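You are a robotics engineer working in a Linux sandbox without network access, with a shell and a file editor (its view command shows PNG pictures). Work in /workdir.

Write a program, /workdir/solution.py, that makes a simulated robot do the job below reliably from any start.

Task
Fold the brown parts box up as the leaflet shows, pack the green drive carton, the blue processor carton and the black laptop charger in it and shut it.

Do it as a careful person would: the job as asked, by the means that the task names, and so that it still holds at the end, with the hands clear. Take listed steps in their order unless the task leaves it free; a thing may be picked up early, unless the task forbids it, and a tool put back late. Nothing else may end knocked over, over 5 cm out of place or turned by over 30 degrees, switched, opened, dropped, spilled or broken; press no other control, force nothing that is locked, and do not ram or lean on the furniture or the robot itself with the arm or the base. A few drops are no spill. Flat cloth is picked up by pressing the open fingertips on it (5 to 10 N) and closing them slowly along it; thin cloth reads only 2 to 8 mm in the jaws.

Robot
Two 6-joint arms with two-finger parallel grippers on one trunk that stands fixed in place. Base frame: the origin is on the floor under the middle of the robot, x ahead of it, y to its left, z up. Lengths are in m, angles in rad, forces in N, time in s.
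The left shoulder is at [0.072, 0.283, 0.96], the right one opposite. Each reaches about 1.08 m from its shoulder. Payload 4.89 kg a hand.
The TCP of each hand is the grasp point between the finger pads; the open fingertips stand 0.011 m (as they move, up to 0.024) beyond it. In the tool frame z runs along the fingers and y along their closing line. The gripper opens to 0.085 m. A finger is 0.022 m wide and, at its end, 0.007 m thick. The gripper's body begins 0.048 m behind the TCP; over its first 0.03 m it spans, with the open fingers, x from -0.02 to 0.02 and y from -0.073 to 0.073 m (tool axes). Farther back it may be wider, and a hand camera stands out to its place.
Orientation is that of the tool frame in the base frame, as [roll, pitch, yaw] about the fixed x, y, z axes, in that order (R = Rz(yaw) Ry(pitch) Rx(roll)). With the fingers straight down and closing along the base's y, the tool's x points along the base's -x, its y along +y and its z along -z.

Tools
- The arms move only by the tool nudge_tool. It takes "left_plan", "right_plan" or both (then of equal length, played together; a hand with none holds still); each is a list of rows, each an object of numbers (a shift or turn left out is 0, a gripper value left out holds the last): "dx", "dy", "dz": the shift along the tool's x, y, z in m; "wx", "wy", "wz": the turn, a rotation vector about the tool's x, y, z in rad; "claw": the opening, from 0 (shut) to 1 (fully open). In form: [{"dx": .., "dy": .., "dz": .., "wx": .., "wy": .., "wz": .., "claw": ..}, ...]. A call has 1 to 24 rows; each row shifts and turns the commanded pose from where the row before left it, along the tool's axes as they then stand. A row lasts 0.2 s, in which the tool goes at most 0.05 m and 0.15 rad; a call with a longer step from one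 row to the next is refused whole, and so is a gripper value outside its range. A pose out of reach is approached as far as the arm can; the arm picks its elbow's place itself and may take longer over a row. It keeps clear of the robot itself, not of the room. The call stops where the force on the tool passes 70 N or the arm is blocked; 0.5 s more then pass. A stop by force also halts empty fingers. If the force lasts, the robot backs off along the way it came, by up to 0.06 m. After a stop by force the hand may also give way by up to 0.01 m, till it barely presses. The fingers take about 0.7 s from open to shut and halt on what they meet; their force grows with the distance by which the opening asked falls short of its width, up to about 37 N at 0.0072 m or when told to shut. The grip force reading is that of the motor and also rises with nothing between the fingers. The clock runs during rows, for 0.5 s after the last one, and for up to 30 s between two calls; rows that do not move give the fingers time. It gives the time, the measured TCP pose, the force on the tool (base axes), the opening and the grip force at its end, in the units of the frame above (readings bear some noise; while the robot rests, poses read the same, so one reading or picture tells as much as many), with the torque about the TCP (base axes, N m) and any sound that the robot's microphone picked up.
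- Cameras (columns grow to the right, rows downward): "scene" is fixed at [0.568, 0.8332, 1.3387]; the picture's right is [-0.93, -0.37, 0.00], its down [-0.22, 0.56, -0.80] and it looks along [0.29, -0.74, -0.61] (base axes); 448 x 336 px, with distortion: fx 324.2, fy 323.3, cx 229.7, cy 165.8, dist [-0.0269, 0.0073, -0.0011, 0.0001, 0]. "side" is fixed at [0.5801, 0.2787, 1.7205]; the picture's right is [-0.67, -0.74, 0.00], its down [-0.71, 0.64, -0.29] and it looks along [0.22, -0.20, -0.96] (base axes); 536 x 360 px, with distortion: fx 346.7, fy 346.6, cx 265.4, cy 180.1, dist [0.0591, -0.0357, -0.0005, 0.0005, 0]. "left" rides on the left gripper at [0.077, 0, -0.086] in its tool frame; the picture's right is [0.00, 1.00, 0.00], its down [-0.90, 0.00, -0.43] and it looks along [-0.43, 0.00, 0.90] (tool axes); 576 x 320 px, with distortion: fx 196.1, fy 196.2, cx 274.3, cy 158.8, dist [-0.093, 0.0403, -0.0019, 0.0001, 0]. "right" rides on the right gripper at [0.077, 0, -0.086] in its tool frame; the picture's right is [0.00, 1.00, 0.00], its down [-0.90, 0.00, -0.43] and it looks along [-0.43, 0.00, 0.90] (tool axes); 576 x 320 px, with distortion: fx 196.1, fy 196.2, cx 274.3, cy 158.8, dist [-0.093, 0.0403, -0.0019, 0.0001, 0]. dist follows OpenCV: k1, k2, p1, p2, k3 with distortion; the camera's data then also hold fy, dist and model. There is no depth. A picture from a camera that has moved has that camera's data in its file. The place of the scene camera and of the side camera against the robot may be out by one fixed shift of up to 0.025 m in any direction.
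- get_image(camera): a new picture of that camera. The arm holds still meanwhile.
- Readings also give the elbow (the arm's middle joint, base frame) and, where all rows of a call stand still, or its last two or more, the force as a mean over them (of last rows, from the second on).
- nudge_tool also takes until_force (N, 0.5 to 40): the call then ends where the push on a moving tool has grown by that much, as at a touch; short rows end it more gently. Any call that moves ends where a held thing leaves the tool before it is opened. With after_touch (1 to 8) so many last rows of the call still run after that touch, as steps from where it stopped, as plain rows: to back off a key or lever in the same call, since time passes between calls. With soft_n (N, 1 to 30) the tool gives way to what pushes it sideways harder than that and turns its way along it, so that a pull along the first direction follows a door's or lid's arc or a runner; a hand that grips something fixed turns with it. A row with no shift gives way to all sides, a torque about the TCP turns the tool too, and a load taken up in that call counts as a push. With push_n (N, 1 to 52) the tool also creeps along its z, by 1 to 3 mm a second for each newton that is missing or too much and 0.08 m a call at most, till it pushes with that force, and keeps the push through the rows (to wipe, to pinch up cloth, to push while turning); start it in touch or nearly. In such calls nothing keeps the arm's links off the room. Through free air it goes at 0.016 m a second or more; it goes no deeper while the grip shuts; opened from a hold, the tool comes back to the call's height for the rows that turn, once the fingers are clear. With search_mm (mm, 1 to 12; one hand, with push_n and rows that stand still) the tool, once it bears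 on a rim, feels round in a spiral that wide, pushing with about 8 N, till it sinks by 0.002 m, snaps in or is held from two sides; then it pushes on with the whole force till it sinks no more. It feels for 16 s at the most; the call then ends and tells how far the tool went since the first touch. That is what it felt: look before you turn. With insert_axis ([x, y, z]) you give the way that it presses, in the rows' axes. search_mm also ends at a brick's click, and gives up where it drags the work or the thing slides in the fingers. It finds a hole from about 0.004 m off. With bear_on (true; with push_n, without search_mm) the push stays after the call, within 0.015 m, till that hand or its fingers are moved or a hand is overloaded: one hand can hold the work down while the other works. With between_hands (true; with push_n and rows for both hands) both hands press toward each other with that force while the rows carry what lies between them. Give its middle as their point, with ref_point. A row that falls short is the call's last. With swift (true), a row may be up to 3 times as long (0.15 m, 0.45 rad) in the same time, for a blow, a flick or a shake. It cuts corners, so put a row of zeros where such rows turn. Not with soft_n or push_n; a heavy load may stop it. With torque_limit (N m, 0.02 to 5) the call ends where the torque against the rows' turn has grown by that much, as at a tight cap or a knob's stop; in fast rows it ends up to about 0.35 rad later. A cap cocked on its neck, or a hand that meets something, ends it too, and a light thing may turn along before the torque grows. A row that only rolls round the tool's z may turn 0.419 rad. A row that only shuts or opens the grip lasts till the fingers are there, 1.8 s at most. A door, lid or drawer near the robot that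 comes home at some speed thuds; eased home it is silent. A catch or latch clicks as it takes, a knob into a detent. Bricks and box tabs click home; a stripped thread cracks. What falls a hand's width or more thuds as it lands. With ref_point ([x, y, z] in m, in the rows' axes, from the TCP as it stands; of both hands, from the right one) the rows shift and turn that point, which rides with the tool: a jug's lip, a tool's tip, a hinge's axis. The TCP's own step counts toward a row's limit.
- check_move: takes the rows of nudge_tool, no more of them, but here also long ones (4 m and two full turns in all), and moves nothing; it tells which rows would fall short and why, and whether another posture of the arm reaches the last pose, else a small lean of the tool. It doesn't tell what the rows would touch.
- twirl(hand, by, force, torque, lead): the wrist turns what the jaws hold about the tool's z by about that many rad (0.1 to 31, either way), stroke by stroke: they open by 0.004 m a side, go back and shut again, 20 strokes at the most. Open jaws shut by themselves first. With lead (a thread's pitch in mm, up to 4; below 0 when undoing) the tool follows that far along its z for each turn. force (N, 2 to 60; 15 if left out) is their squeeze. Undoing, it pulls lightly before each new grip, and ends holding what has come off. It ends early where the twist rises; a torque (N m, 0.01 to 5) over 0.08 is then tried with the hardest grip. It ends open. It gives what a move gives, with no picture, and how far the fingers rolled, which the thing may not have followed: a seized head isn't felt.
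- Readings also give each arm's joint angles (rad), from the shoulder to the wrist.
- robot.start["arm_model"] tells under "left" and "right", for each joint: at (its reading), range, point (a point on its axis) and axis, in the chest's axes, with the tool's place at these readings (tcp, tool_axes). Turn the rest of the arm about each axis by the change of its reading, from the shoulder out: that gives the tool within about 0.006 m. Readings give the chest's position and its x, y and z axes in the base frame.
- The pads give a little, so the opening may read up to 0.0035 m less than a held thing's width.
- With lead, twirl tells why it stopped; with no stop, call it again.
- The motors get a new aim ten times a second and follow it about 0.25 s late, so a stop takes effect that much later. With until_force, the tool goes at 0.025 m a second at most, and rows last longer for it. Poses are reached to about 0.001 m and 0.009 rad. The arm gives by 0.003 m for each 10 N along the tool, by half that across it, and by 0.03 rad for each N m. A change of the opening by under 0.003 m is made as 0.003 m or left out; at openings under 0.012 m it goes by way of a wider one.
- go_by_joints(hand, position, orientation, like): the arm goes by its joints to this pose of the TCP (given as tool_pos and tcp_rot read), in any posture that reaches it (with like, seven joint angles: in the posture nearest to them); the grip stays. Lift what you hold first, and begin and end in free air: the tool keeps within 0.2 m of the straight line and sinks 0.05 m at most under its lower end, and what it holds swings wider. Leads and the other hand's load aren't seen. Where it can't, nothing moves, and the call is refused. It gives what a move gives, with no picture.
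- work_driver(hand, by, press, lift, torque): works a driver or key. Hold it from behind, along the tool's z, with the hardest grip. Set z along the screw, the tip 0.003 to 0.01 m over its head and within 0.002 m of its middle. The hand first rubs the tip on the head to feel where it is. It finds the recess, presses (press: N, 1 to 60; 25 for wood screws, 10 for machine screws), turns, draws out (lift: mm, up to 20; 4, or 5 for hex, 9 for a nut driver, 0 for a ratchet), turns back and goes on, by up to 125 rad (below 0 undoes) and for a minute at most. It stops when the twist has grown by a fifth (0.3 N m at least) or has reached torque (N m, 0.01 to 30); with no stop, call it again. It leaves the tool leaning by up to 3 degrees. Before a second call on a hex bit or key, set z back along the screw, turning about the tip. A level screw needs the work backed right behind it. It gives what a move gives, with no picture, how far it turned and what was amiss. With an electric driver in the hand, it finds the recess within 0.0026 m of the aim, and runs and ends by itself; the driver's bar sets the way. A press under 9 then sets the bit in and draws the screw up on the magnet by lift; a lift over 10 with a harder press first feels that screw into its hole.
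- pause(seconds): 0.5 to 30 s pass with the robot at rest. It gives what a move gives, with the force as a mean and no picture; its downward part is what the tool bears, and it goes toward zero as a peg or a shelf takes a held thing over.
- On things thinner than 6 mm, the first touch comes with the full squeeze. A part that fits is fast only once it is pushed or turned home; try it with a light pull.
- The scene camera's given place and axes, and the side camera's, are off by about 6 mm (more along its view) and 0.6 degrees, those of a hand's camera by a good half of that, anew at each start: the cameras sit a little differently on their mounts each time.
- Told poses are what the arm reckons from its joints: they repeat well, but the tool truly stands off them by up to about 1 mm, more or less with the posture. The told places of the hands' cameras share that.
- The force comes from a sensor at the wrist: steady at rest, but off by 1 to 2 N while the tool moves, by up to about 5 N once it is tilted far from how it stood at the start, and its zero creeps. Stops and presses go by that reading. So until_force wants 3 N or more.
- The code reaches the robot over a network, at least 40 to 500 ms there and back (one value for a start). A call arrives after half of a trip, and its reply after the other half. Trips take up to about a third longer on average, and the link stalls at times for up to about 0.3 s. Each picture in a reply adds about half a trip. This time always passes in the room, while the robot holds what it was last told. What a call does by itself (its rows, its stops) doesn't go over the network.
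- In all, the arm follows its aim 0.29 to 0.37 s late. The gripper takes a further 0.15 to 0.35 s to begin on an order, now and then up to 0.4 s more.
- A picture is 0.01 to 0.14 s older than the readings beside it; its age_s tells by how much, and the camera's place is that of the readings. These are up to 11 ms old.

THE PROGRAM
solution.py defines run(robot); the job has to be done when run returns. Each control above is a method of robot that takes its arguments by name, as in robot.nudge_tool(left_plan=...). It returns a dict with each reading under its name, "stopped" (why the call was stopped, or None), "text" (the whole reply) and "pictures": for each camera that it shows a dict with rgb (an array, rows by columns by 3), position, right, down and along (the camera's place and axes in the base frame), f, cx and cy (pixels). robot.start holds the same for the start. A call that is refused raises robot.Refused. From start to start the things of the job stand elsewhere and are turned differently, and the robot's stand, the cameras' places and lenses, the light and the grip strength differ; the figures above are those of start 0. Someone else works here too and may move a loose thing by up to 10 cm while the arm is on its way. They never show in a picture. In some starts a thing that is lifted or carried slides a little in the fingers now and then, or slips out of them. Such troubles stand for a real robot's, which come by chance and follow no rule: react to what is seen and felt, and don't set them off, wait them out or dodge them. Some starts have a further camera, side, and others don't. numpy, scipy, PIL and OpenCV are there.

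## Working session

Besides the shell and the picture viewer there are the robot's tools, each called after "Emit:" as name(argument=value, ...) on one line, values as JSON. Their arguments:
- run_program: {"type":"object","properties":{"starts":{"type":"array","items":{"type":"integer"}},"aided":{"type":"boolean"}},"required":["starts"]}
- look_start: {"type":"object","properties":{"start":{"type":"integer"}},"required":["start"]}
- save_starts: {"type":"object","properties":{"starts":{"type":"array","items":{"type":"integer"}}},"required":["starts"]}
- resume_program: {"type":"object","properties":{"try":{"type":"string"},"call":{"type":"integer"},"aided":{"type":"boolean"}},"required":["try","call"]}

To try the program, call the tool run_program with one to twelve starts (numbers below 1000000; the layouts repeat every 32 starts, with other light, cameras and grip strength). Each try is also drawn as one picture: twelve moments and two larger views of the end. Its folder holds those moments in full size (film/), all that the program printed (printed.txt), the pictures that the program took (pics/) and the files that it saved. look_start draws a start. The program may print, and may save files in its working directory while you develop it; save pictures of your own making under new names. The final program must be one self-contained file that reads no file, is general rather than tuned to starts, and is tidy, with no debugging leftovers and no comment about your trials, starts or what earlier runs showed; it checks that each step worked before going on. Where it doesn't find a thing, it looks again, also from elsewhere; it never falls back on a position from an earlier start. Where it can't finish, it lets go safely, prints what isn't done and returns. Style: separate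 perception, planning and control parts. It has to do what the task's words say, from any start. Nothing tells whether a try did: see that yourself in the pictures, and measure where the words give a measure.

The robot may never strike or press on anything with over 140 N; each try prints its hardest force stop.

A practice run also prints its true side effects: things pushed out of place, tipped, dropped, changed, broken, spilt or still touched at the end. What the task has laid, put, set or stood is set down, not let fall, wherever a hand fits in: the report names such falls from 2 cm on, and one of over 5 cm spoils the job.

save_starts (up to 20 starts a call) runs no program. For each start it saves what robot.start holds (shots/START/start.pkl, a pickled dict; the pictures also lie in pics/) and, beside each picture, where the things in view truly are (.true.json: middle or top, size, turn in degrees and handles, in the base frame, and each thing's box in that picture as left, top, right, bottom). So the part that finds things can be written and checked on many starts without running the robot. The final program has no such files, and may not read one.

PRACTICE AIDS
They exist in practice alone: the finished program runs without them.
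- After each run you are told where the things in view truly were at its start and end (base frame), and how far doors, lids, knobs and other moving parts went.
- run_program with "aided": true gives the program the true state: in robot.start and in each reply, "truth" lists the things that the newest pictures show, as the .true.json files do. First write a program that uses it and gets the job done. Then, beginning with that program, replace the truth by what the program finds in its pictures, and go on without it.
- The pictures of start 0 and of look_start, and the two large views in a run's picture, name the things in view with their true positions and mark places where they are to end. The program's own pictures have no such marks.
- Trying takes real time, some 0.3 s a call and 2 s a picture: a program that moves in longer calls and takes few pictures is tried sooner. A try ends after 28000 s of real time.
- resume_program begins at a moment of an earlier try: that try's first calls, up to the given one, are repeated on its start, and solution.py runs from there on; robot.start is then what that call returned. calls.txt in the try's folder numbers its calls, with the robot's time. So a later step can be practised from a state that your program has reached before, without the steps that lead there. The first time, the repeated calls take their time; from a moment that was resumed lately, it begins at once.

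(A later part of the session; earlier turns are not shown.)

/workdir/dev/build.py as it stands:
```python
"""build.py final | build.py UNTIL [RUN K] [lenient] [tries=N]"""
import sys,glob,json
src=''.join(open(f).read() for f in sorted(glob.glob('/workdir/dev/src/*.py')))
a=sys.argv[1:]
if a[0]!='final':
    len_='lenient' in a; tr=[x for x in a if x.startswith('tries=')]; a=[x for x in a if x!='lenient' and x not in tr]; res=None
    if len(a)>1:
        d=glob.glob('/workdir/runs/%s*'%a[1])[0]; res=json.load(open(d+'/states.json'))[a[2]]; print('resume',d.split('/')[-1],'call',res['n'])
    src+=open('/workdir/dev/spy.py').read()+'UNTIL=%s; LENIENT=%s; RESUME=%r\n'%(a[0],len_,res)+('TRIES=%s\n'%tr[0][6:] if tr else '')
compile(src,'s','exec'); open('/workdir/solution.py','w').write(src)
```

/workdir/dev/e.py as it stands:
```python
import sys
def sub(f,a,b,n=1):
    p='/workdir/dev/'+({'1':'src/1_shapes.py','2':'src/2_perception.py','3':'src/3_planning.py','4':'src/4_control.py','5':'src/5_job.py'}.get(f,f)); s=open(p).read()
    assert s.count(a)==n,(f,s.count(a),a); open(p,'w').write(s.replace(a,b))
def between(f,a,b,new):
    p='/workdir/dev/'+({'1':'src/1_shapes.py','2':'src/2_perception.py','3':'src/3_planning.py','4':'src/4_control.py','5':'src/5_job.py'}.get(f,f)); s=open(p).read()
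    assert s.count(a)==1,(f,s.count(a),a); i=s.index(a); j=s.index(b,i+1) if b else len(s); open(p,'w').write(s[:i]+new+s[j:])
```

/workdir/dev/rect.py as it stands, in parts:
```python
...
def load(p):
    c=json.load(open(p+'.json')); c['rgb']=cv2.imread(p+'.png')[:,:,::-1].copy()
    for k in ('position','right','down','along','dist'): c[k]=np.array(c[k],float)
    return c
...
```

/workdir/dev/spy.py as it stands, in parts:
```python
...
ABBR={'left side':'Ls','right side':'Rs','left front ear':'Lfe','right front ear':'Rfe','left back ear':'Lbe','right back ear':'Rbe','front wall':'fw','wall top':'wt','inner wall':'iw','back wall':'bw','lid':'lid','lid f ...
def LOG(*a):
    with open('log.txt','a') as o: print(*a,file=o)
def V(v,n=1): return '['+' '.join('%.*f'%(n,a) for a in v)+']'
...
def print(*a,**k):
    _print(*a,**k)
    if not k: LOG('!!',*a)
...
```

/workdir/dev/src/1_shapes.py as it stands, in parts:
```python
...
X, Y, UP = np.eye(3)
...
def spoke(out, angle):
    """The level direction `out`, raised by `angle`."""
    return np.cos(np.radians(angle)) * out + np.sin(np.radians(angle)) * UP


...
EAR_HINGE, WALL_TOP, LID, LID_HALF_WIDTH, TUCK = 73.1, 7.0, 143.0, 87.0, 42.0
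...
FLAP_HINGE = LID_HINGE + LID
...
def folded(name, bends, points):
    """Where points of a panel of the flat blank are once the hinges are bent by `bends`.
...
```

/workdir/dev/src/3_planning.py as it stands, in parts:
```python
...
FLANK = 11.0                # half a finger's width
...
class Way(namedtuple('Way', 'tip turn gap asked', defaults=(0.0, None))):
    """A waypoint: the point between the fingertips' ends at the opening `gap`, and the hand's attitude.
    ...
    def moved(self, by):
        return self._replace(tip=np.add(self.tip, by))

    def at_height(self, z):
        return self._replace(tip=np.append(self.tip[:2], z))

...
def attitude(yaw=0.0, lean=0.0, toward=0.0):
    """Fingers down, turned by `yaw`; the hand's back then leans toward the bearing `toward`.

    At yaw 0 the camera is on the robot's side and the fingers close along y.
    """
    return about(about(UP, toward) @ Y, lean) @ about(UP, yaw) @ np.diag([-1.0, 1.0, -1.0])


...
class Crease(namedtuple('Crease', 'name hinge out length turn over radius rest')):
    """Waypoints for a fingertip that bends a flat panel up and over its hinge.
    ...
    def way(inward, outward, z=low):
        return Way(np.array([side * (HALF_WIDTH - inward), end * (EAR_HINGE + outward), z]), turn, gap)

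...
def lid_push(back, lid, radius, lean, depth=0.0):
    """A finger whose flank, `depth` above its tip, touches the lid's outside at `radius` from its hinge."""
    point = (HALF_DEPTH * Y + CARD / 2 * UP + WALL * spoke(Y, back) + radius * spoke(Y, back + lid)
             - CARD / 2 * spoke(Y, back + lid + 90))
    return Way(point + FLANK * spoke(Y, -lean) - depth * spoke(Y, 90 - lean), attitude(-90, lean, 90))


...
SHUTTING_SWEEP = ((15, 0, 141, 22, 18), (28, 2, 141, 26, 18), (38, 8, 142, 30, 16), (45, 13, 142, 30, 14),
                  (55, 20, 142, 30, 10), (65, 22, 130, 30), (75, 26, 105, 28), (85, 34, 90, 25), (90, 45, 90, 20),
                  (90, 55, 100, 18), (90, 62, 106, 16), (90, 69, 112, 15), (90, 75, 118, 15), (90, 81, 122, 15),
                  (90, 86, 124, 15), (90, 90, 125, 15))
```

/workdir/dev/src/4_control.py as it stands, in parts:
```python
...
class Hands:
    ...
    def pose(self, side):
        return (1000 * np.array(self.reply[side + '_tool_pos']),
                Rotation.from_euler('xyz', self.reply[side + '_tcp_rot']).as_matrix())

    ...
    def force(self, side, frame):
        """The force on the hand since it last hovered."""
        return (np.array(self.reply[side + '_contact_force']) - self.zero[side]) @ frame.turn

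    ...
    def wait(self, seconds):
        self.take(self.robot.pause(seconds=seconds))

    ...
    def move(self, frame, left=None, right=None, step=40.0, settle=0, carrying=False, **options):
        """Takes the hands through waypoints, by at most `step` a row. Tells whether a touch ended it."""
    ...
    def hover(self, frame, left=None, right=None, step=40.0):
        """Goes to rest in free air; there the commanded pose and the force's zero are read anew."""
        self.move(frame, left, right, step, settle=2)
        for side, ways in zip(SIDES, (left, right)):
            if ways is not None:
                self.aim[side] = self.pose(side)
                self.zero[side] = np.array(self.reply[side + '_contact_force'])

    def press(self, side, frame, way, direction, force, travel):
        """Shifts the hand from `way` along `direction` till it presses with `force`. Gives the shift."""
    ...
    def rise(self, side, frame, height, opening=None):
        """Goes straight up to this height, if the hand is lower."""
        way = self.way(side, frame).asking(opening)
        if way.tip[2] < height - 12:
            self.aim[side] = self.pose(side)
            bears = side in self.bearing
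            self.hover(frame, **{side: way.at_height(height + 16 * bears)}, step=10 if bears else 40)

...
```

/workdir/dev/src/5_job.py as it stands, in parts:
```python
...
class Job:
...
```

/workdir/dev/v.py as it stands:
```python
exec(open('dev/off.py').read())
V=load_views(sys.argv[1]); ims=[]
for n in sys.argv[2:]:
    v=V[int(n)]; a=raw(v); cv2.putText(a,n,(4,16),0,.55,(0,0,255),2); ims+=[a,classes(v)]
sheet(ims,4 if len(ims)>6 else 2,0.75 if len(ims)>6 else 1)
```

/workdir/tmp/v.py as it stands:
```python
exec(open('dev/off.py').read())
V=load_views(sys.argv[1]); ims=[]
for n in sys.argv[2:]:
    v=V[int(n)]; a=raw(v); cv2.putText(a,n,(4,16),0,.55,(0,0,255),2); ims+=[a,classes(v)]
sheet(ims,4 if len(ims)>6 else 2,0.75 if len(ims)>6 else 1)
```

View /workdir/runs/031_start9/film.png

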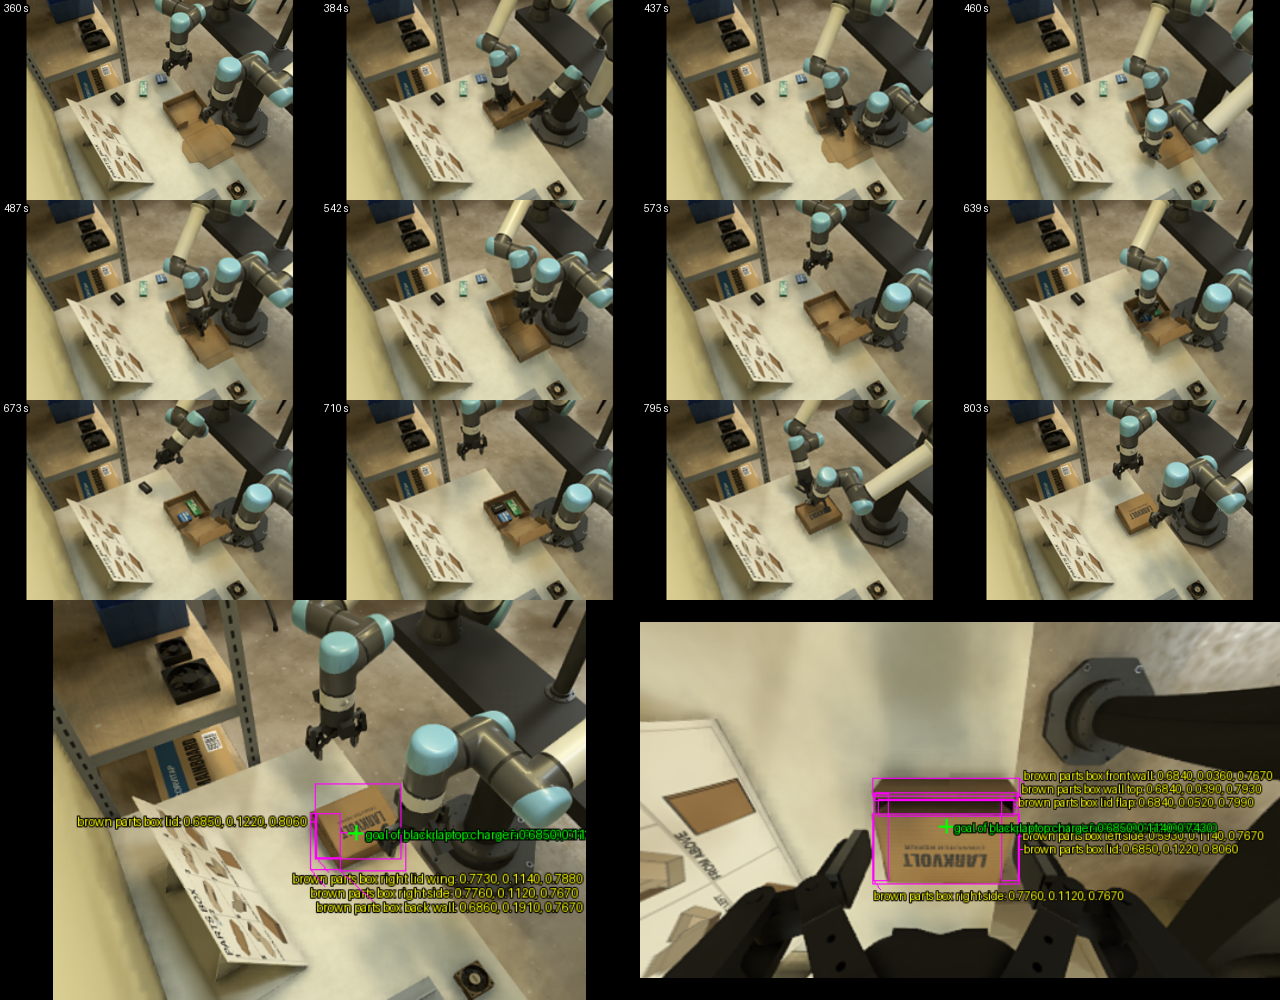

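```bash
cd /workdir && python3 -c "
import json;print(list(json.load(open('runs/031_start9/looks.json'))))"; python3 dev/v.py 031_start9 235 237 240 263 293 295 300 323; cp tmp/a.png tmp/b.png
```

```text
['208', '209', '219', '220', '223', '225', '235', '237', '240', '242', '243', '246', '249', '251', '253', '263', '267', '270', '281', '283', '293', '295', '298', '300', '307', '308', '323', '324']
```

View /workdir/tmp/b.png

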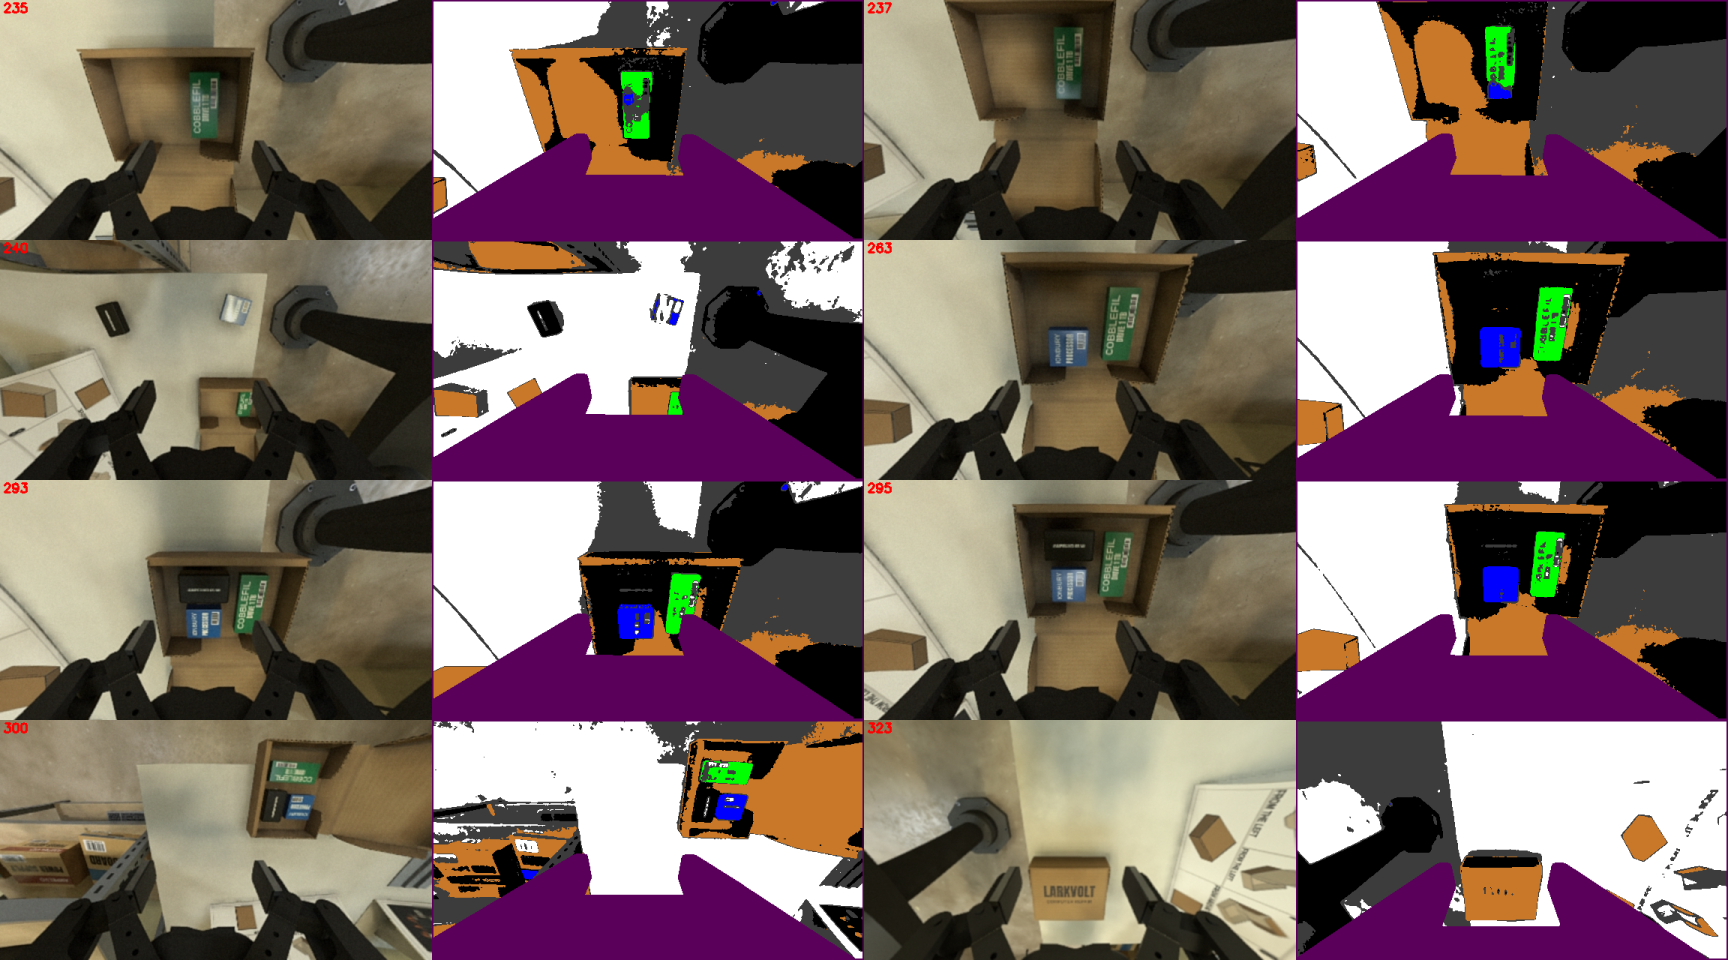

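```bash
cd /workdir && grep -h "bend:\|==" runs/028_start13/log.txt | cut -c1-160 | head -30; echo; for r in 006 007 008; do grep -h "Ls=\|Rs=" runs/${r}_start0/log.txt 2>/dev/null | cut -c1-150 | tail -12; echo; done
```

```text
== 0 find the flat box (t=0) bench [] box []
== 1 slide it to the bench's edge (t=6) bench [629.7 -170.5 740.0 -0.1] box [770.2 171.6 740.0 322.6]
== 2 fold up the near side wall (t=71) bench [629.7 -170.5 739.9 -0.1] box [685.4 218.1 739.9 -0.9]
#50 bend:153 L[-158.9 35.1 -9.3] 
#51 bend:156 L[-152.7 35.2 -11.4][-7.8 -0.3 0.6] 
#52 bend:157 L[-152.0 35.4 -12.3][-12.0 2.0 0.4] Ls=-2 
#53 bend:168 L[-123.5 35.4 30.9][-5.8 1.0 2.5] Ls=64 
#54 bend:171 L[-69.7 35.5 25.8][-9.0 1.3 11.0] Ls=143 Lfe=-15 Lbe=-15 
#55 bend:177 L[-67.9 35.6 23.9][-8.2 -0.6 11.6] Ls=146 Lfe=-27 Lbe=-27 
#56 bend:178 Ls=148 Lfe=-36 Lbe=-36 
#57 bend:180 L[-129.3 35.5 85.7] Ls=88 Lfe=-17 Lbe=-17 
== 3 fold up the far side wall (t=120) bench [629.7 -170.5 739.9 -0.1] box [687.3 218.9 739.9 -1.6]
#61 bend:153 L[159.8 36.1 3.7] 
#62 bend:156 L[153.2 35.6 -0.4][9.4 1.7 1.9] 
#63 bend:157 box[-0 1 1 1 0] 
#64 bend:157  
#65 bend:162 L[137.8 35.0 27.9] Rs=2 box[-2 1 1 2 0] 

arc5    #10 L[-150.0 30.1 3.4][-4.1 -0.1 -1.4] g0 R[-18.5 -40.1 2.9][-2.7 -1.4 18.9] g0 | Ls=4 | box[2.9 -0.6 1.0] y10 t0 
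arc10   #11 L[-148.0 30.0 8.3][0.1 -0.2 -0.3] g0 R[-18.3 -40.1 2.9][-3.1 -1.5 18.3] g0 | Ls=1 | box[2.9 -0.6 1.0] y10 t0 
arc20   #12 L[-146.4 30.3 17.5][0.4 0.2 -0.4] g0 R[-18.3 -40.1 2.9][-3.2 -1.9 18.7] g0 | Ls=1 | box[2.9 -0.6 1.0] y10 t0 
arc30   #13 L[-141.9 29.9 25.2][0.3 0.3 -0.4] g0 R[-18.3 -40.1 2.9][-2.9 -1.7 18.4] g0 | Ls=1 | box[2.9 -0.6 1.0] y10 t0 
push    #15 L[-139.6 30.5 20.9][0.1 0.1 -0.1] g0 R[-18.3 -40.1 2.9][-2.9 -1.6 18.6] g0 | Ls=1 | box[2.9 -0.6 1.0] y10 t0 
push    #16 L[-130.1 30.1 20.8][0.2 0.3 0.0] g0 R[-18.3 -40.1 2.9][-3.0 -2.0 18.8] g0 | Ls=1 | box[2.9 -0.6 1.0] y10 t0 
push    #17 L[-119.7 30.0 20.9][0.3 0.1 -0.2] g0 R[-18.3 -40.1 2.9][-2.7 -1.8 18.9] g0 | Ls=1 | box[2.9 -0.6 1.0] y10 t0 
push    #18 L[-110.0 29.7 20.6][-0.2 0.1 0.2] g0 R[-18.3 -40.1 2.9][-3.0 -1.6 19.2] g0 | Ls=1 | box[2.9 -0.6 1.0] y10 t0 
push    #19 L[-104.0 29.8 20.8][0.3 0.3 -0.1] g0 R[-18.3 -40.1 2.9][-2.7 -1.6 18.8] g0 | Ls=1 | box[2.9 -0.6 1.0] y10 t0 
push    #20 L[-129.8 29.8 21.1][0.6 0.2 -0.1] g0 R[-18.3 -40.1 2.9][-2.0 -1.9 18.3] g0 | Ls=1 | box[2.9 -0.6 1.0] y10 t0 
push    #21 L[-159.7 30.1 20.9][0.2 0.6 0.0] g0 R[-18.3 -40.1 2.9][-1.7 -2.0 18.6] g0 | Ls=1 | box[2.9 -0.6 1.0] y10 t0 
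pause   #24 L[-159.5 30.0 21.0][0.8 0.3 -0.2] g0 R[-18.3 -40.1 2.9][-2.0 -1.8 19.1] g0 | Ls=1 | box[2.9 -0.6 1.0] y10 t0 

arc3    #7 L[-149.4 30.4 2.0][-6.5 1.2 -1.2] g0 R[-17.6 -40.0 2.8][-3.8 -3.1 29.0] g0 | Ls=3 | box[2.9 -0.6 1.0] y10 t0 
arc6    #8 L[-149.1 30.4 5.8][-5.7 1.0 -1.5] g0 R[-17.4 -40.0 2.8][-3.7 -3.1 29.0] g0 | Ls=7 | box[2.9 -0.6 1.0] y10 t0 
arc10   #9 L[-148.3 30.6 8.2][-8.0 0.8 -2.1] g0 R[-17.3 -39.9 2.8][-2.9 -2.4 28.7] g0 | Ls=10 | box[3.9 -0.8 1.0] y10 t0 

arc30   #14 L[-146.2 31.2 20.4][-18.2 3.4 2.7] g0 R[-19.4 -40.4 2.8][10.5 -0.9 34.8] g0 | Ls=23 | box[2.0 -0.4 1.0] y10 t0 
arc40   #15 L[-134.9 29.9 26.4][0.2 0.5 0.0] g0 R[-19.3 -40.4 2.8][9.9 -1.0 35.0] g0 | Ls=7 | box[2.0 -0.4 1.0] y10 t0 
arc50   #16 L[-129.8 30.4 32.2][0.2 0.1 -0.3] g0 R[-19.4 -40.4 2.8][9.7 -1.2 35.1] g0 | Ls=7 | box[2.0 -0.4 1.0] y10 t0 
arc60   #17 L[-123.8 30.6 36.4][0.1 0.3 -0.4] g0 R[-19.4 -40.4 2.8][9.0 -1.2 35.5] g0 | Ls=7 | box[2.0 -0.4 1.0] y10 t0 
push    #19 L[-120.6 30.6 24.9][-0.3 0.3 -0.4] g0 R[-19.6 -40.4 2.8][8.8 -1.4 35.2] g0 | Ls=7 | box[2.0 -0.4 1.0] y10 t0 
push    #20 L[-111.0 30.4 25.3][-0.2 0.2 -0.4] g0 R[-19.6 -40.4 2.8][8.5 -1.7 35.5] g0 | Ls=7 | box[2.0 -0.4 1.0] y10 t0 
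push    #21 L[-104.8 30.2 25.0][-0.2 0.2 0.0] g0 R[-19.7 -40.4 2.8][8.4 -1.4 35.5] g0 | Ls=7 | box[2.0 -0.4 1.0] y10 t0 
push    #22 L[-110.7 29.9 25.0][0.6 0.3 -0.4] g0 R[-19.7 -40.4 2.8][8.4 -1.3 35.4] g0 | Ls=7 | box[2.0 -0.4 1.0] y10 t0 
push    #23 L[-120.8 29.9 25.2][0.3 0.0 -0.4] g0 R[-19.8 -40.4 2.8][8.1 -1.3 35.8] g0 | Ls=7 | box[2.0 -0.4 1.0] y10 t0 
push    #24 L[-130.9 30.5 24.7][0.6 0.1 -0.3] g0 R[-19.8 -40.4 2.8][7.7 -1.3 35.4] g0 | Ls=7 | box[2.0 -0.4 1.0] y10 t0 
push    #25 L[-160.5 29.7 25.1][0.4 0.1 -0.2] g0 R[-19.9 -40.3 2.8][7.9 -1.5 35.7] g0 | Ls=7 | box[2.0 -0.4 1.0] y10 t0 
pause   #28 L[-160.4 29.7 25.2][0.3 0.1 -0.2] g0 R[-20.0 -40.3 2.8][7.3 -1.5 35.4] g0 | Ls=7 | box[2.0 -0.4 1.0] y10 t0 
```

```bash
cd /workdir && python3 - <<'E'
import sys; sys.path.insert(0,'dev')
from e import *
sub('build.py',"    len_='lenient' in a;","    exp='exp' in a; a=[x for x in a if x!='exp']; len_='lenient' in a;")
sub('build.py',"compile(src","if a[0]!='final' and exp: src+=open('/workdir/dev/exp.py').read()\ncompile(src")
E
cat > dev/exp.py <<'E'
def T(job,tag,t=0.6):
    job.hands.wait(t); SPY.robot.get_image(camera='scene') if 0 else 0
    b=SPY.T; LOG('   >>',tag,'z %.1f'%job.hands.way('left',job.box).tip[2],'F',V(job.hands.force('left',job.box),2),' '.join('%s=%.1f'%(ABBR[k],b[k]['now']) for k in ('back wall','lid','lid flap','left lid wing','right lid wing')),'tot %.1f'%(b['back wall']['now']+b['lid']['now']))
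def shut(self):
    hands, box = self.hands, self.box
    hands.hold('right', box, (0, -83, 54), attitude(90, 30, -90), 20)
    sweep = [lid_push(*stop) for stop in SHUTTING_SWEEP]
    behind = sweep[0].moved(25 * Y)
    hands.hover(box, left=[behind.at_height(220), behind])
    hands.move(box, left=sweep, step=8, until_force=9)
    for hold in (15,30,60):
        hands.move(box,left=sweep[-1],step=3)
        hands.press('left', box, sweep[-1], -UP, 8, 12); T(self,'pressed')
        for k in range(0,hold,30): hands.wait(min(30,hold-k))
        for z in (56,62,68,80,95):
            hands.move(box,left=sweep[-1].at_height(z),step=1); T(self,'up')
        for k in range(3): T(self,'rest',10)
Job.shut=shut
E
python3 dev/build.py 22 031_start9 21 lenient exp
```

```text
resume 031_start9 call 308
```

Emit:
resume_program(try="031_start9", call=308, aided=true)

```text
start 9: the program ran to its end; ended at 1042 s after 65 calls; force stops 0; side effects: parts box front is still touched; parts box roll is still touched; parts box lid is still touched; picture: runs/032_start9/film.png
truly, at the start (base frame, m): brown parts box middle [0.754, 0.135, 0.741], turned 5.0 degrees; green drive carton middle [0.766, -0.129, 0.749], turned -117.0 degrees; brown parts box inside top [0.754, 0.137, 0.743], turned 5.0 degrees; blue processor carton middle [0.646, -0.146, 0.75], turned -104.0 degrees; black laptop charger middle [0.919, -0.127, 0.753], turned 103.0 degrees; brown parts box lid middle [0.739, 0.334, 0.741], turned to 0.0 degrees (shut 90.0, open 0.0); brown parts box lid flap middle [0.731, 0.426, 0.741], turned to 0.0 degrees (shut 90.0, open 0.0); brown parts box left lid wing middle [0.632, 0.329, 0.741], turned to 0.0 degrees (shut 90.0, open 0.0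); large fan rotor middle [0.91, -0.38, 0.961], turned to 0.0 degrees (shut 0.0, open 360.0); large case fan middle [0.91, -0.38, 0.96], turned -90.0 degrees; brown parts box back wall middle [0.746, 0.237, 0.741], turned to -0.0 degrees (shut 90.0, open 0.0); brown parts box right lid wing middle [0.844, 0.346, 0.741], turned to 0.0 degrees (shut 90.0, open 0.0); brown parts box left back ear middle [0.63, 0.228, 0.741], turned to 0.0 degrees (shut 90.0, open 0.0); dirty fan middle [0.66, 0.56, 0.752], turned -90.0 degrees; brown parts box right back ear middle [0.863, 0.246, 0.741], turned to 0.0 degrees (shut 90.0, open 0.0); small fan rotor middle [0.91, -0.52, 0.961], turned to 0.0 degrees (shut 0.0, open 360.0)
truly, at the end (base frame, m): brown parts box middle [0.685, 0.113, 0.741], turned 0.0 degrees; green drive carton middle [0.644, 0.115, 0.752], turned -91.0 degrees; blue processor carton middle [0.715, 0.145, 0.753], turned -91.0 degrees; black laptop charger middle [0.714, 0.084, 0.756], turned 180.0 degrees; brown parts box wall top middle [0.685, 0.041, 0.793], turned to 80.7 degrees (shut 90.0, open 0.0); brown parts box lid flap middle [0.685, 0.057, 0.822], turned to 101.8 degrees (shut 90.0, open 0.0); brown parts box front wall middle [0.685, 0.037, 0.767], turned to 90.3 degrees (shut 90.0, open 0.0); brown parts box inner wall middle [0.685, 0.044, 0.768], turned to 98.4 degrees (shut 90.0, open 0.0); brown parts box lid middle [0.686, 0.127, 0.817], turned to 74.1 degrees (shut 90.0, open 0.0); brown parts box right lid wing middle [0.773, 0.117, 0.8], turned to 88.0 degrees (shut 90.0, open 0.0); brown parts box left lid wing middle [0.598, 0.118, 0.8], turned to 88.0 degrees (shut 90.0, open 0.0); brown parts box right side middle [0.777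, 0.113, 0.767], turned to 90.0 degrees (shut 90.0, open 0.0); brown parts box left side middle [0.594, 0.114, 0.767], turned to 90.0 degrees (shut 90.0, open 0.0); brown parts box back wall middle [0.686, 0.192, 0.767], turned to 85.4 degrees (shut 90.0, open 0.0); brown parts box right back ear middle [0.749, 0.187, 0.767], turned to 89.3 degrees (shut 90.0, open 0.0); brown parts box left back ear middle [0.623, 0.187, 0.767], turned to 89.5 degrees (shut 90.0, open 0.0)
truly, parts that move: brown parts box lid turns from 90 (shut) to 0 (open) degrees: 0 at the start, -0.9 to 94.9 on the way, 74.1 at the end; brown parts box lid flap turns from 90 (shut) to 0 (open) degrees: 0 at the start, 0 to 103.3 on the way, 101.8 at the end; brown parts box left lid wing turns from 90 (shut) to 0 (open) degrees: 0 at the start, 0 to 88 on the way, 88 at the end; large fan rotor turns from 0 (shut) to 360 (open) degrees: 0 at the start, 0 to 0 on the way, 0 at the end; brown parts box back wall turns from 90 (shut) to 0 (open) degrees: -0 at the start, -0 to 90.6 on the way, 85.4 at the end; brown parts box right lid wing turns from 90 (shut) to 0 (open) degrees: 0 at the start, 0 to 88 on the way, 88 at the end; brown parts box left back ear turns from 90 (shut) to 0 (open) degrees: 0 at the start, 0 to 96.3 on the way, 89.5 at the end; brown parts box right back ear turns from 90 (shut) to 0 (open) degrees: 0 at the start, 0 to 91.4 on the way, 89.3 at the end
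```

```bash
cd /workdir && dev/last | grep ">>\|rror"| cut -c1-200
```

```text
   >> pressed z 50.6 F [-1.60 0.29 8.40] bw=90.5 lid=92.6 flap=102.0 Lw=88.0 Rw=88.0 tot 183.1
   >> up z 56.7 F [-0.10 -0.30 0.90] bw=89.0 lid=90.9 flap=101.8 Lw=88.0 Rw=88.0 tot 179.9
   >> up z 62.8 F [-0.30 -0.70 0.00] bw=87.6 lid=89.0 flap=101.8 Lw=88.0 Rw=88.0 tot 176.6
   >> up z 68.7 F [-0.20 -0.30 0.00] bw=87.4 lid=88.2 flap=101.8 Lw=88.0 Rw=88.0 tot 175.6
   >> up z 81.4 F [-0.20 -0.60 0.30] bw=87.3 lid=87.5 flap=101.8 Lw=88.0 Rw=88.0 tot 174.8
   >> up z 97.2 F [-0.20 -0.40 -0.20] bw=87.3 lid=87.0 flap=101.8 Lw=88.0 Rw=88.0 tot 174.3
   >> rest z 97.2 F [0.20 -0.50 0.00] bw=87.2 lid=86.3 flap=101.8 Lw=88.0 Rw=88.0 tot 173.5
   >> rest z 97.2 F [-0.30 -0.80 -0.20] bw=87.1 lid=85.6 flap=101.8 Lw=88.0 Rw=88.0 tot 172.7
   >> rest z 97.2 F [-0.40 -0.70 -0.20] bw=87.0 lid=84.9 flap=101.8 Lw=88.0 Rw=88.0 tot 171.9
   >> pressed z 51.0 F [-0.70 -0.70 6.50] bw=88.2 lid=94.8 flap=100.7 Lw=88.0 Rw=88.0 tot 183.0
   >> up z 57.9 F [-0.19 -1.20 0.30] bw=87.5 lid=91.8 flap=101.8 Lw=88.0 Rw=88.0 tot 179.3
   >> up z 63.6 F [-0.49 -1.10 -0.40] bw=87.4 lid=90.5 flap=101.8 Lw=88.0 Rw=88.0 tot 177.9
   >> up z 70.8 F [-0.40 -0.60 0.10] bw=87.3 lid=89.4 flap=101.8 Lw=88.0 Rw=88.0 tot 176.7
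   >> up z 83.5 F [-0.30 -0.70 -0.10] bw=87.2 lid=88.4 flap=101.8 Lw=88.0 Rw=88.0 tot 175.6
   >> up z 99.4 F [-0.30 -0.90 0.10] bw=87.1 lid=87.6 flap=101.8 Lw=88.0 Rw=88.0 tot 174.7
   >> rest z 99.4 F [-0.40 -0.60 0.10] bw=87.0 lid=86.4 flap=101.8 Lw=88.0 Rw=88.0 tot 173.4
   >> rest z 99.4 F [-0.29 -1.00 0.10] bw=86.9 lid=85.3 flap=101.8 Lw=88.0 Rw=88.0 tot 172.2
   >> rest z 99.4 F [-0.40 -0.90 0.10] bw=86.8 lid=84.2 flap=101.8 Lw=88.0 Rw=88.0 tot 171.0
   >> pressed z 50.6 F [-1.99 -2.01 7.10] bw=88.3 lid=94.7 flap=101.8 Lw=88.0 Rw=88.0 tot 183.0
   >> up z 59.8 F [-1.00 -0.91 0.50] bw=87.4 lid=90.9 flap=101.8 Lw=88.0 Rw=88.0 tot 178.3
   >> up z 66.3 F [-0.50 -0.90 0.10] bw=87.1 lid=87.8 flap=101.8 Lw=88.0 Rw=88.0 tot 174.9
   >> up z 72.1 F [-0.70 -0.70 0.50] bw=86.9 lid=85.1 flap=101.8 Lw=88.0 Rw=88.0 tot 172.0
   >> up z 84.9 F [-0.90 -0.60 0.30] bw=86.6 lid=82.6 flap=101.8 Lw=88.0 Rw=88.0 tot 169.2
   >> up z 100.6 F [-0.69 -1.30 0.10] bw=86.3 lid=80.4 flap=101.8 Lw=88.0 Rw=88.0 tot 166.7
   >> rest z 100.6 F [-0.99 -1.21 0.00] bw=85.9 lid=77.2 flap=101.8 Lw=88.0 Rw=88.0 tot 163.1
   >> rest z 100.6 F [-0.89 -1.30 -0.20] bw=85.5 lid=74.4 flap=101.8 Lw=88.0 Rw=88.0 tot 159.9
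   >> rest z 100.7 F [-0.90 -0.90 0.30] bw=85.4 lid=74.1 flap=101.8 Lw=88.0 Rw=88.0 tot 159.5
```

```bash
cd /workdir && cat > dev/exp.py <<'E'
def T(job,tag,t=0.6):
    job.hands.wait(t)
    b=SPY.T; LOG('   >>',tag,'z %.1f'%job.hands.way('left',job.box).tip[2],'F',V(job.hands.force('left',job.box),2),' '.join('%s=%.1f'%(ABBR[k],b[k]['now']) for k in ('back wall','lid','lid flap','left lid wing','right lid wing','left side','right side')),'tot %.1f'%(b['back wall']['now']+b['lid']['now']))
def wing_crease(name, side):
    return Crease(name, side * LID_HALF_WIDTH * X + 230 * Y, side * X, TUCK, attitude(), 135, 33, 81)
def shut(self):
    hands, box = self.hands, self.box
    hands.hold('right', box, (0, -83, 54), attitude(90, 30, -90), 20)
    sweep = [lid_push(*stop) for stop in SHUTTING_SWEEP]
    behind = sweep[0].moved(25 * Y)
    hands.hover(box, left=[behind.at_height(220), behind])
    hands.move(box, left=sweep[:8], step=8)
    for w in sweep[8:]:
        if hands.move(box, left=w, step=8, until_force=12): LOG('touch'); T(self,'caught'); return
        T(self,'sweep')
    for hold in (10,):
        hands.press('left', box, sweep[-1], -UP, 8, 12); T(self,'pressed')
        for k in range(0,hold,30): hands.wait(min(30,hold-k))
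        for z in (56,62,80,150):
            hands.move(box,left=sweep[-1].at_height(z),step=2 if z<100 else 20); T(self,'up')
        hands.rise('right',box,150)
        for k in range(5): T(self,'rest',20)
Job.shut=shut
Job.pack=lambda s,t:None
Job.push_in=lambda s:None
E
python3 dev/build.py 22 030_start9 13 lenient exp
```

```text
resume 030_start9 call 159
```

Emit:
resume_program(try="030_start9", call=159, aided=true)

```text
start 9: the program ran to its end; ended at 597 s after 68 calls; force stops 0; side effects: parts box front is still touched; parts box roll is still touched; parts box lid is still touched; picture: runs/033_start9/film.png
truly, at the start (base frame, m): brown parts box middle [0.754, 0.135, 0.741], turned 5.0 degrees; green drive carton middle [0.766, -0.129, 0.749], turned -117.0 degrees; brown parts box inside top [0.754, 0.137, 0.743], turned 5.0 degrees; blue processor carton middle [0.646, -0.146, 0.75], turned -104.0 degrees; black laptop charger middle [0.919, -0.127, 0.753], turned 103.0 degrees; brown parts box lid middle [0.739, 0.334, 0.741], turned to 0.0 degrees (shut 90.0, open 0.0); brown parts box lid flap middle [0.731, 0.426, 0.741], turned to 0.0 degrees (shut 90.0, open 0.0); brown parts box left lid wing middle [0.632, 0.329, 0.741], turned to 0.0 degrees (shut 90.0, open 0.0); large fan rotor middle [0.91, -0.38, 0.961], turned to 0.0 degrees (shut 0.0, open 360.0); large case fan middle [0.91, -0.38, 0.96], turned -90.0 degrees; brown parts box back wall middle [0.746, 0.237, 0.741], turned to -0.0 degrees (shut 90.0, open 0.0); brown parts box right lid wing middle [0.844, 0.346, 0.741], turned to 0.0 degrees (shut 90.0, open 0.0); brown parts box left back ear middle [0.63, 0.228, 0.741], turned to 0.0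 degrees (shut 90.0, open 0.0); dirty fan middle [0.66, 0.56, 0.752], turned -90.0 degrees; brown parts box right back ear middle [0.863, 0.246, 0.741], turned to 0.0 degrees (shut 90.0, open 0.0); small fan rotor middle [0.91, -0.52, 0.961], turned to 0.0 degrees (shut 0.0, open 360.0)
truly, at the end (base frame, m): brown parts box middle [0.635, 0.111, 0.742], turned -1.0 degrees; green drive carton middle [0.766, -0.129, 0.749], turned -117.0 degrees; brown parts box inside top [0.635, 0.113, 0.743], turned -1.0 degrees; blue processor carton middle [0.646, -0.146, 0.75], turned -104.0 degrees; black laptop charger middle [0.919, -0.127, 0.753], turned 103.0 degrees; brown parts box wall top middle [0.634, 0.038, 0.793], turned to 80.6 degrees (shut 90.0, open 0.0); brown parts box lid middle [0.636, 0.14, 0.847], turned to 40.0 degrees (shut 90.0, open 0.0); brown parts box front wall middle [0.633, 0.035, 0.767], turned to 90.5 degrees (shut 90.0, open 0.0); brown parts box inner wall middle [0.634, 0.042, 0.768], turned to 98.5 degrees (shut 90.0, open 0.0); brown parts box lid flap middle [0.634, 0.08, 0.884], turned to 102.0 degrees (shut 90.0, open 0.0); brown parts box right lid wing middle [0.726, 0.122, 0.837], turned to 78.7 degrees (shut 90.0, open 0.0); brown parts box left lid wing middle [0.545, 0.125, 0.837], turned to 80.1 degrees (shut 90.0, open 0.0); brown parts box back wall middle [0.637, 0.188, 0.768], turned to 90.7 degrees (shut 90.0, open 0.0); brown parts box right back ear middle [0.7, 0.18, 0.768], turned to 96.2 degrees (shut 90.0, open 0.0); brown parts box left back ear middle [0.573, 0.182, 0.768], turned to 96.6 degrees (shut 90.0, open 0.0); brown parts box left side middle [0.544, 0.113, 0.768], turned to 89.9 degrees (shut 90.0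, open 0.0)
truly, parts that move: brown parts box lid turns from 90 (shut) to 0 (open) degrees: 0 at the start, -10.8 to 40 on the way, 40 at the end; brown parts box lid flap turns from 90 (shut) to 0 (open) degrees: 0 at the start, 0 to 169.6 on the way, 102 at the end; brown parts box left lid wing turns from 90 (shut) to 0 (open) degrees: 0 at the start, -7.6 to 135.1 on the way, 80.1 at the end; large fan rotor turns from 0 (shut) to 360 (open) degrees: 0 at the start, 0 to 0 on the way, 0 at the end; brown parts box back wall turns from 90 (shut) to 0 (open) degrees: -0 at the start, -0.1 to 90.7 on the way, 90.7 at the end; brown parts box right lid wing turns from 90 (shut) to 0 (open) degrees: 0 at the start, 0 to 133 on the way, 78.7 at the end; brown parts box left back ear turns from 90 (shut) to 0 (open) degrees: 0 at the start, 0 to 97 on the way, 96.6 at the end; brown parts box right back ear turns from 90 (shut) to 0 (open) degrees: 0 at the start, 0 to 96.2 on the way, 96.2 at the end
```

```bash
cd /workdir && dev/last | grep ">>\|rror\|w=\|!!\|touch"| cut -c1-170
```

```text
#160 fold_lid_edge:346 L[-3.3 200.6 219.1]g85.2 R[-2.9 -3.1 94.2] Ls=90 Rs=90 Lbe=97 Rbe=91 fw=90 wt=80 iw=99 bw=36 lid=-1 flap=0 Rw=0 box[-3 0 1 0 0] green[131 -236 9 -1
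#161 fold_lid_edge:346 R[0.3 160.2 106.7] Lw=-1 
#162 fold_lid_edge:346 R[0.6 160.0 22.1][0.1 0.5 1.2] bw=32 box[-3 5 27 0 20] 
#166 bite:172 L[-142.8 230.4 -13.0][-21.3 2.0 0.9] Lw=-6 
#168 bend:207 L[-118.3 229.7 23.1][-5.0 0.3 2.2] Lw=67 
#169 bend:211 L[-78.3 229.7 25.3][-3.4 0.2 1.3] Lw=135 
#171 bend:220 L[-127.4 230.0 79.1] Lw=80 
   fit moved [14.0 -16.0 1.8] true [-15.8 29.8 -1.8] sup 0.27 ns=14 fs=93 front=128 back=31 nw=92 0.4s
   fit moved [-1.9 1.7 -0.2] true [-0.9 11.7 0.2] sup 0.97 ns=91 fs=90 front=89 back=32 nw=82 floor=32 0.2s
#177 prise:186 L[131.8 230.5 25.5][15.2 1.0 4.8] Rw=36 
#178 prise:189 L[145.9 229.9 1.9] Rw=13 
#179 bend:206 L[138.1 229.7 2.2][9.6 -1.1 1.6] Rw=16 
#180 bend:207 L[115.8 229.7 27.8][5.2 -0.8 1.9] Rw=65 
#181 bend:211 L[75.1 229.5 26.7][1.7 -0.9 3.2] Rw=132 
#183 bend:220 L[123.7 230.7 79.6] Rw=79 
   fit moved [1.7 3.3 0.1] true [-2.6 8.3 0.1] sup 0.41 ns=65 fs=81 front=112 back=17 nw=76 fw=103 0.5s
   fit moved [0.2 0.3 0.2] true [-1.0 11.3 -0.0] sup 0.96 ns=91 fs=90 front=89 back=32 nw=82 floor=31 fw=79 0.2s
   fit moved [11.5 16.9 8.4] true [-14.1 -3.6 -8.5] sup 0.25 ns=19 fs=93 front=62 back=31 nw=131 fw=94 0.5s
   fit moved [-0.7 -0.9 -0.0] true [-1.3 12.2 0.0] sup 0.94 ns=90 fs=91 front=89 back=32 nw=81 floor=32 fw=79 0.3s
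   fit moved [-0.6 0.1 -0.0] true [-0.7 12.1 0.0] sup 0.36 ns=69 fs=72 front=133 back=1 nw=82 fw=80 0.9s
   fit moved [-0.5 -0.1 -0.0] true [-0.8 12.3 0.0] sup 0.96 ns=91 fs=91 front=89 back=33 nw=81 floor=33 fw=79 0.4s
   fit moved [-0.2 0.5 -0.1] true [-1.3 -0.3 0.2] sup 0.98 ns=91 fs=91 front=90 back=32 nw=81 fw=78 0.4s
   fit moved [-0.6 4.2 0.6] true [-1.0 -3.9 -0.5] sup 0.48 ns=94 fs=91 front=97 back=54 nw=81 floor=4 fw=137 1.1s
#224 shut:605 L[-0.1 179.4 147.8] bw=58 lid=2 
#225 shut:605 L[0.3 49.5 128.6][-0.8 1.9 0.9] bw=90 lid=25 
#226 shut:607 L[0.5 27.8 118.3][0.4 4.6 2.4] Rbe=96 lid=40 stopped in row 4 (left hand): touch ies on the row's line, as far along as th
touch
   >> caught z 117.5 F [0.51 4.41 2.50] bw=90.7 lid=40.0 flap=102.0 Lw=80.1 Rw=78.7 Ls=89.9 Rs=90.1 tot 130.7
== end t=596 Ls=90 Rs=90 Lbe=97 Rbe=96 fw=90 wt=81 iw=98 bw=91 lid=40 flap=102 Lw=80 Rw=79
```

```bash
cd /workdir && cat > dev/exp.py <<'E'
def T(job,tag,t=0.6):
    job.hands.wait(t)
    b=SPY.T; LOG('   >>',tag,'z %.1f'%job.hands.way('left',job.box).tip[2],'F',V(job.hands.force('left',job.box),2),'R',V(job.hands.force('right',job.box),2),' '.join('%s=%.1f'%(ABBR[k],b[k]['now']) for k in ('back wall','lid','lid flap','left lid wing','right lid wing','left back ear','front wall')),'tot %.1f'%(b['back wall']['now']+b['lid']['now']))
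def wing_crease(name, side):
    return Crease(name, side * LID_HALF_WIDTH * X + 230 * Y, side * X, TUCK, attitude(), 142, 33, 84)
def flap_crease():
    return Crease('flap', FLAP_HINGE * Y, Y, TUCK, attitude(-90), 136, 33, 82)
def flap_push(lid, flap, radius=33, lean=30):
    point = folded('flap', {'back': 90, 'lid': lid, 'flap': flap}, (FLAP_HINGE + radius) * Y)
    return Way(point - FLANK * spoke(Y, lean), attitude(90, lean, -90))
def shut(self):
    hands, box = self.hands, self.box
    hands.hold('right', box, (0, -83, 54), attitude(90, 30, -90), 20)
    sweep = [lid_push(*stop) for stop in SHUTTING_SWEEP]
    behind = sweep[0].moved(25 * Y)
    hands.hover(box, left=[behind.at_height(220), behind])
    hands.move(box, left=sweep[:8], step=8)
    for w in [lid_push(90,40,90,22)]+sweep[8:9]+[lid_push(90,50,95,19)]+sweep[9:11]:
        if hands.move(box, left=w, step=8, until_force=15): LOG('touch'); T(self,'caught'); return
        T(self,'sweep')
    hands.aim['right']=hands.pose('right')
    hands.hover(box, right=[Way(np.array([0,-85,60]),attitude(90,30,-90)),Way(np.array([0,-105,62]),attitude(90,30,-90)),flap_push(62,82).moved(-14*Y)],step=8); T(self,'free')
    for f in (86,92,100):
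        hands.move(box,right=flap_push(62,f),step=4); T(self,'flap%d'%f)
    for (l,r),f,fr in (((69,112),103,33),((75,118),100,30),((81,122),93,16)):
        hands.move(box,left=lid_push(90,l,r,15),right=flap_push(l,f,fr),step=4); T(self,'tuck%d'%l)
    hands.hover(box,right=Way(np.array([0,-110,70]),attitude(90,30,-90)),step=8); T(self,'off')
    for w in sweep[-2:]:
        hands.move(box,left=w,step=4); T(self,'sweep')
    hands.press('left', box, sweep[-1], -UP, 8, 12); T(self,'pressed')
    hands.wait(15)
    for z in (56,62,80,150):
        hands.move(box,left=sweep[-1].at_height(z),step=2 if z<100 else 20); T(self,'up')
    for k in range(5): T(self,'rest',20)
Job.shut=shut
Job.pack=lambda s,t:None
Job.push_in=lambda s:None
E
python3 dev/build.py 22 030_start9 13 lenient exp
```

```text
resume 030_start9 call 159
```

Emit:
resume_program(try="030_start9", call=159, aided=true)

```text
start 9: the program ran to its end; ended at 602 s after 73 calls; force stops 0; side effects: parts box front is still touched; parts box roll is still touched; parts box lid is still touched; picture: runs/034_start9/film.png
truly, at the start (base frame, m): brown parts box middle [0.754, 0.135, 0.741], turned 5.0 degrees; green drive carton middle [0.766, -0.129, 0.749], turned -117.0 degrees; brown parts box inside top [0.754, 0.137, 0.743], turned 5.0 degrees; blue processor carton middle [0.646, -0.146, 0.75], turned -104.0 degrees; black laptop charger middle [0.919, -0.127, 0.753], turned 103.0 degrees; brown parts box lid middle [0.739, 0.334, 0.741], turned to 0.0 degrees (shut 90.0, open 0.0); brown parts box lid flap middle [0.731, 0.426, 0.741], turned to 0.0 degrees (shut 90.0, open 0.0); brown parts box left lid wing middle [0.632, 0.329, 0.741], turned to 0.0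 degrees (shut 90.0, open 0.0); large fan rotor middle [0.91, -0.38, 0.961], turned to 0.0 degrees (shut 0.0, open 360.0); large case fan middle [0.91, -0.38, 0.96], turned -90.0 degrees; brown parts box back wall middle [0.746, 0.237, 0.741], turned to -0.0 degrees (shut 90.0, open 0.0); brown parts box right lid wing middle [0.844, 0.346, 0.741], turned to 0.0 degrees (shut 90.0, open 0.0); brown parts box left back ear middle [0.63, 0.228, 0.741], turned to 0.0 degrees (shut 90.0, open 0.0); dirty fan middle [0.66, 0.56, 0.752], turned -90.0 degrees; brown parts box right back ear middle [0.863, 0.246, 0.741], turned to 0.0 degrees (shut 90.0, open 0.0); small fan rotor middle [0.91, -0.52, 0.961], turned to 0.0 degrees (shut 0.0, open 360.0)
truly, at the end (base frame, m): brown parts box middle [0.635, 0.112, 0.744], turned -2.0 degrees; green drive carton middle [0.766, -0.129, 0.749], turned -117.0 degrees; brown parts box inside top [0.636, 0.113, 0.745], turned -2.0 degrees; blue processor carton middle [0.646, -0.146, 0.75], turned -104.0 degrees; black laptop charger middle [0.919, -0.127, 0.753], turned 103.0 degrees; brown parts box wall top middle [0.634, 0.038, 0.793], turned to 80.6 degrees (shut 90.0, open 0.0); brown parts box lid middle [0.636, 0.137, 0.849], turned to 39.9 degrees (shut 90.0, open 0.0); brown parts box front wall middle [0.633, 0.035, 0.767], turned to 90.5 degrees (shut 90.0, open 0.0); brown parts box inner wall middle [0.634, 0.042, 0.769], turned to 98.4 degrees (shut 90.0, open 0.0); brown parts box lid flap middle [0.634, 0.071, 0.89], turned to 81.1 degrees (shut 90.0, open 0.0); brown parts box right lid wing middle [0.726, 0.119, 0.839], turned to 79.1 degrees (shut 90.0, open 0.0); brown parts box left lid wing middle [0.547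, 0.123, 0.838], turned to 85.7 degrees (shut 90.0, open 0.0); brown parts box back wall middle [0.637, 0.187, 0.771], turned to 91.2 degrees (shut 90.0, open 0.0); brown parts box right back ear middle [0.702, 0.173, 0.771], turned to 109.0 degrees (shut 90.0, open 0.0); brown parts box left back ear middle [0.573, 0.177, 0.771], turned to 109.0 degrees (shut 90.0, open 0.0); brown parts box left side middle [0.544, 0.113, 0.769], turned to 89.9 degrees (shut 90.0, open 0.0)
truly, parts that move: brown parts box lid turns from 90 (shut) to 0 (open) degrees: 0 at the start, -1 to 40.3 on the way, 39.9 at the end; brown parts box lid flap turns from 90 (shut) to 0 (open) degrees: 0 at the start, 0 to 136.3 on the way, 81.1 at the end; brown parts box left lid wing turns from 90 (shut) to 0 (open) degrees: 0 at the start, -5.5 to 143.6 on the way, 85.7 at the end; large fan rotor turns from 0 (shut) to 360 (open) degrees: 0 at the start, 0 to 0 on the way, 0 at the end; brown parts box back wall turns from 90 (shut) to 0 (open) degrees: -0 at the start, -0 to 91.2 on the way, 91.2 at the end; brown parts box right lid wing turns from 90 (shut) to 0 (open) degrees: 0 at the start, 0 to 140.6 on the way, 79.1 at the end; brown parts box left back ear turns from 90 (shut) to 0 (open) degrees: 0 at the start, 0 to 109 on the way, 109 at the end; brown parts box right back ear turns from 90 (shut) to 0 (open) degrees: 0 at the start, 0 to 109 on the way, 109 at the end
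```

```bash
cd /workdir && dev/last | grep ">>\|rror\|bend:2[12]\|!!\|touch\|box\[.*shut\|shut.*box\["| cut -c1-170
```

```text
#169 bend:211 L[-75.3 230.1 21.5][-3.4 -0.9 1.0] Lw=144 
#170 bend:218  
#171 bend:220 L[-126.4 229.8 79.0] Lw=86 
#182 bend:211 L[72.5 229.3 23.1][1.3 -1.0 4.2] Rw=140 
#183 bend:218  
#184 bend:220 L[124.2 230.6 78.2] Rw=84 
#199 bend:211 L[0.6 258.8 24.9][-1.2 1.9 2.3] flap=136 
#200 bend:218  
#201 bend:220 L[0.2 308.6 79.0] flap=81 
   >> sweep z 118.9 F [-0.33 1.39 0.40] R [2.65 -2.44 19.50] bw=90.6 lid=39.0 flap=81.1 Lw=85.7 Rw=83.8 Lbe=96.2 fw=90.5 tot 129.6
   >> sweep z 117.8 F [-2.09 8.76 8.20] R [2.49 -4.25 19.30] bw=91.0 lid=40.3 flap=81.1 Lw=85.7 Rw=79.6 Lbe=104.5 fw=90.5 tot 131.3
#231 shut:612 L[1.0 24.0 120.6][-1.8 4.8 1.5] Lbe=109 Rbe=109 box[-1 0 4 0 2] stopped in row 2 (left hand): touch ies on the row's line, as far along as th
touch
   >> caught z 120.6 F [-1.49 4.27 1.30] R [1.87 -7.86 19.60] bw=91.2 lid=39.9 flap=81.1 Lw=85.7 Rw=79.1 Lbe=109.0 fw=90.5 tot 131.1
```

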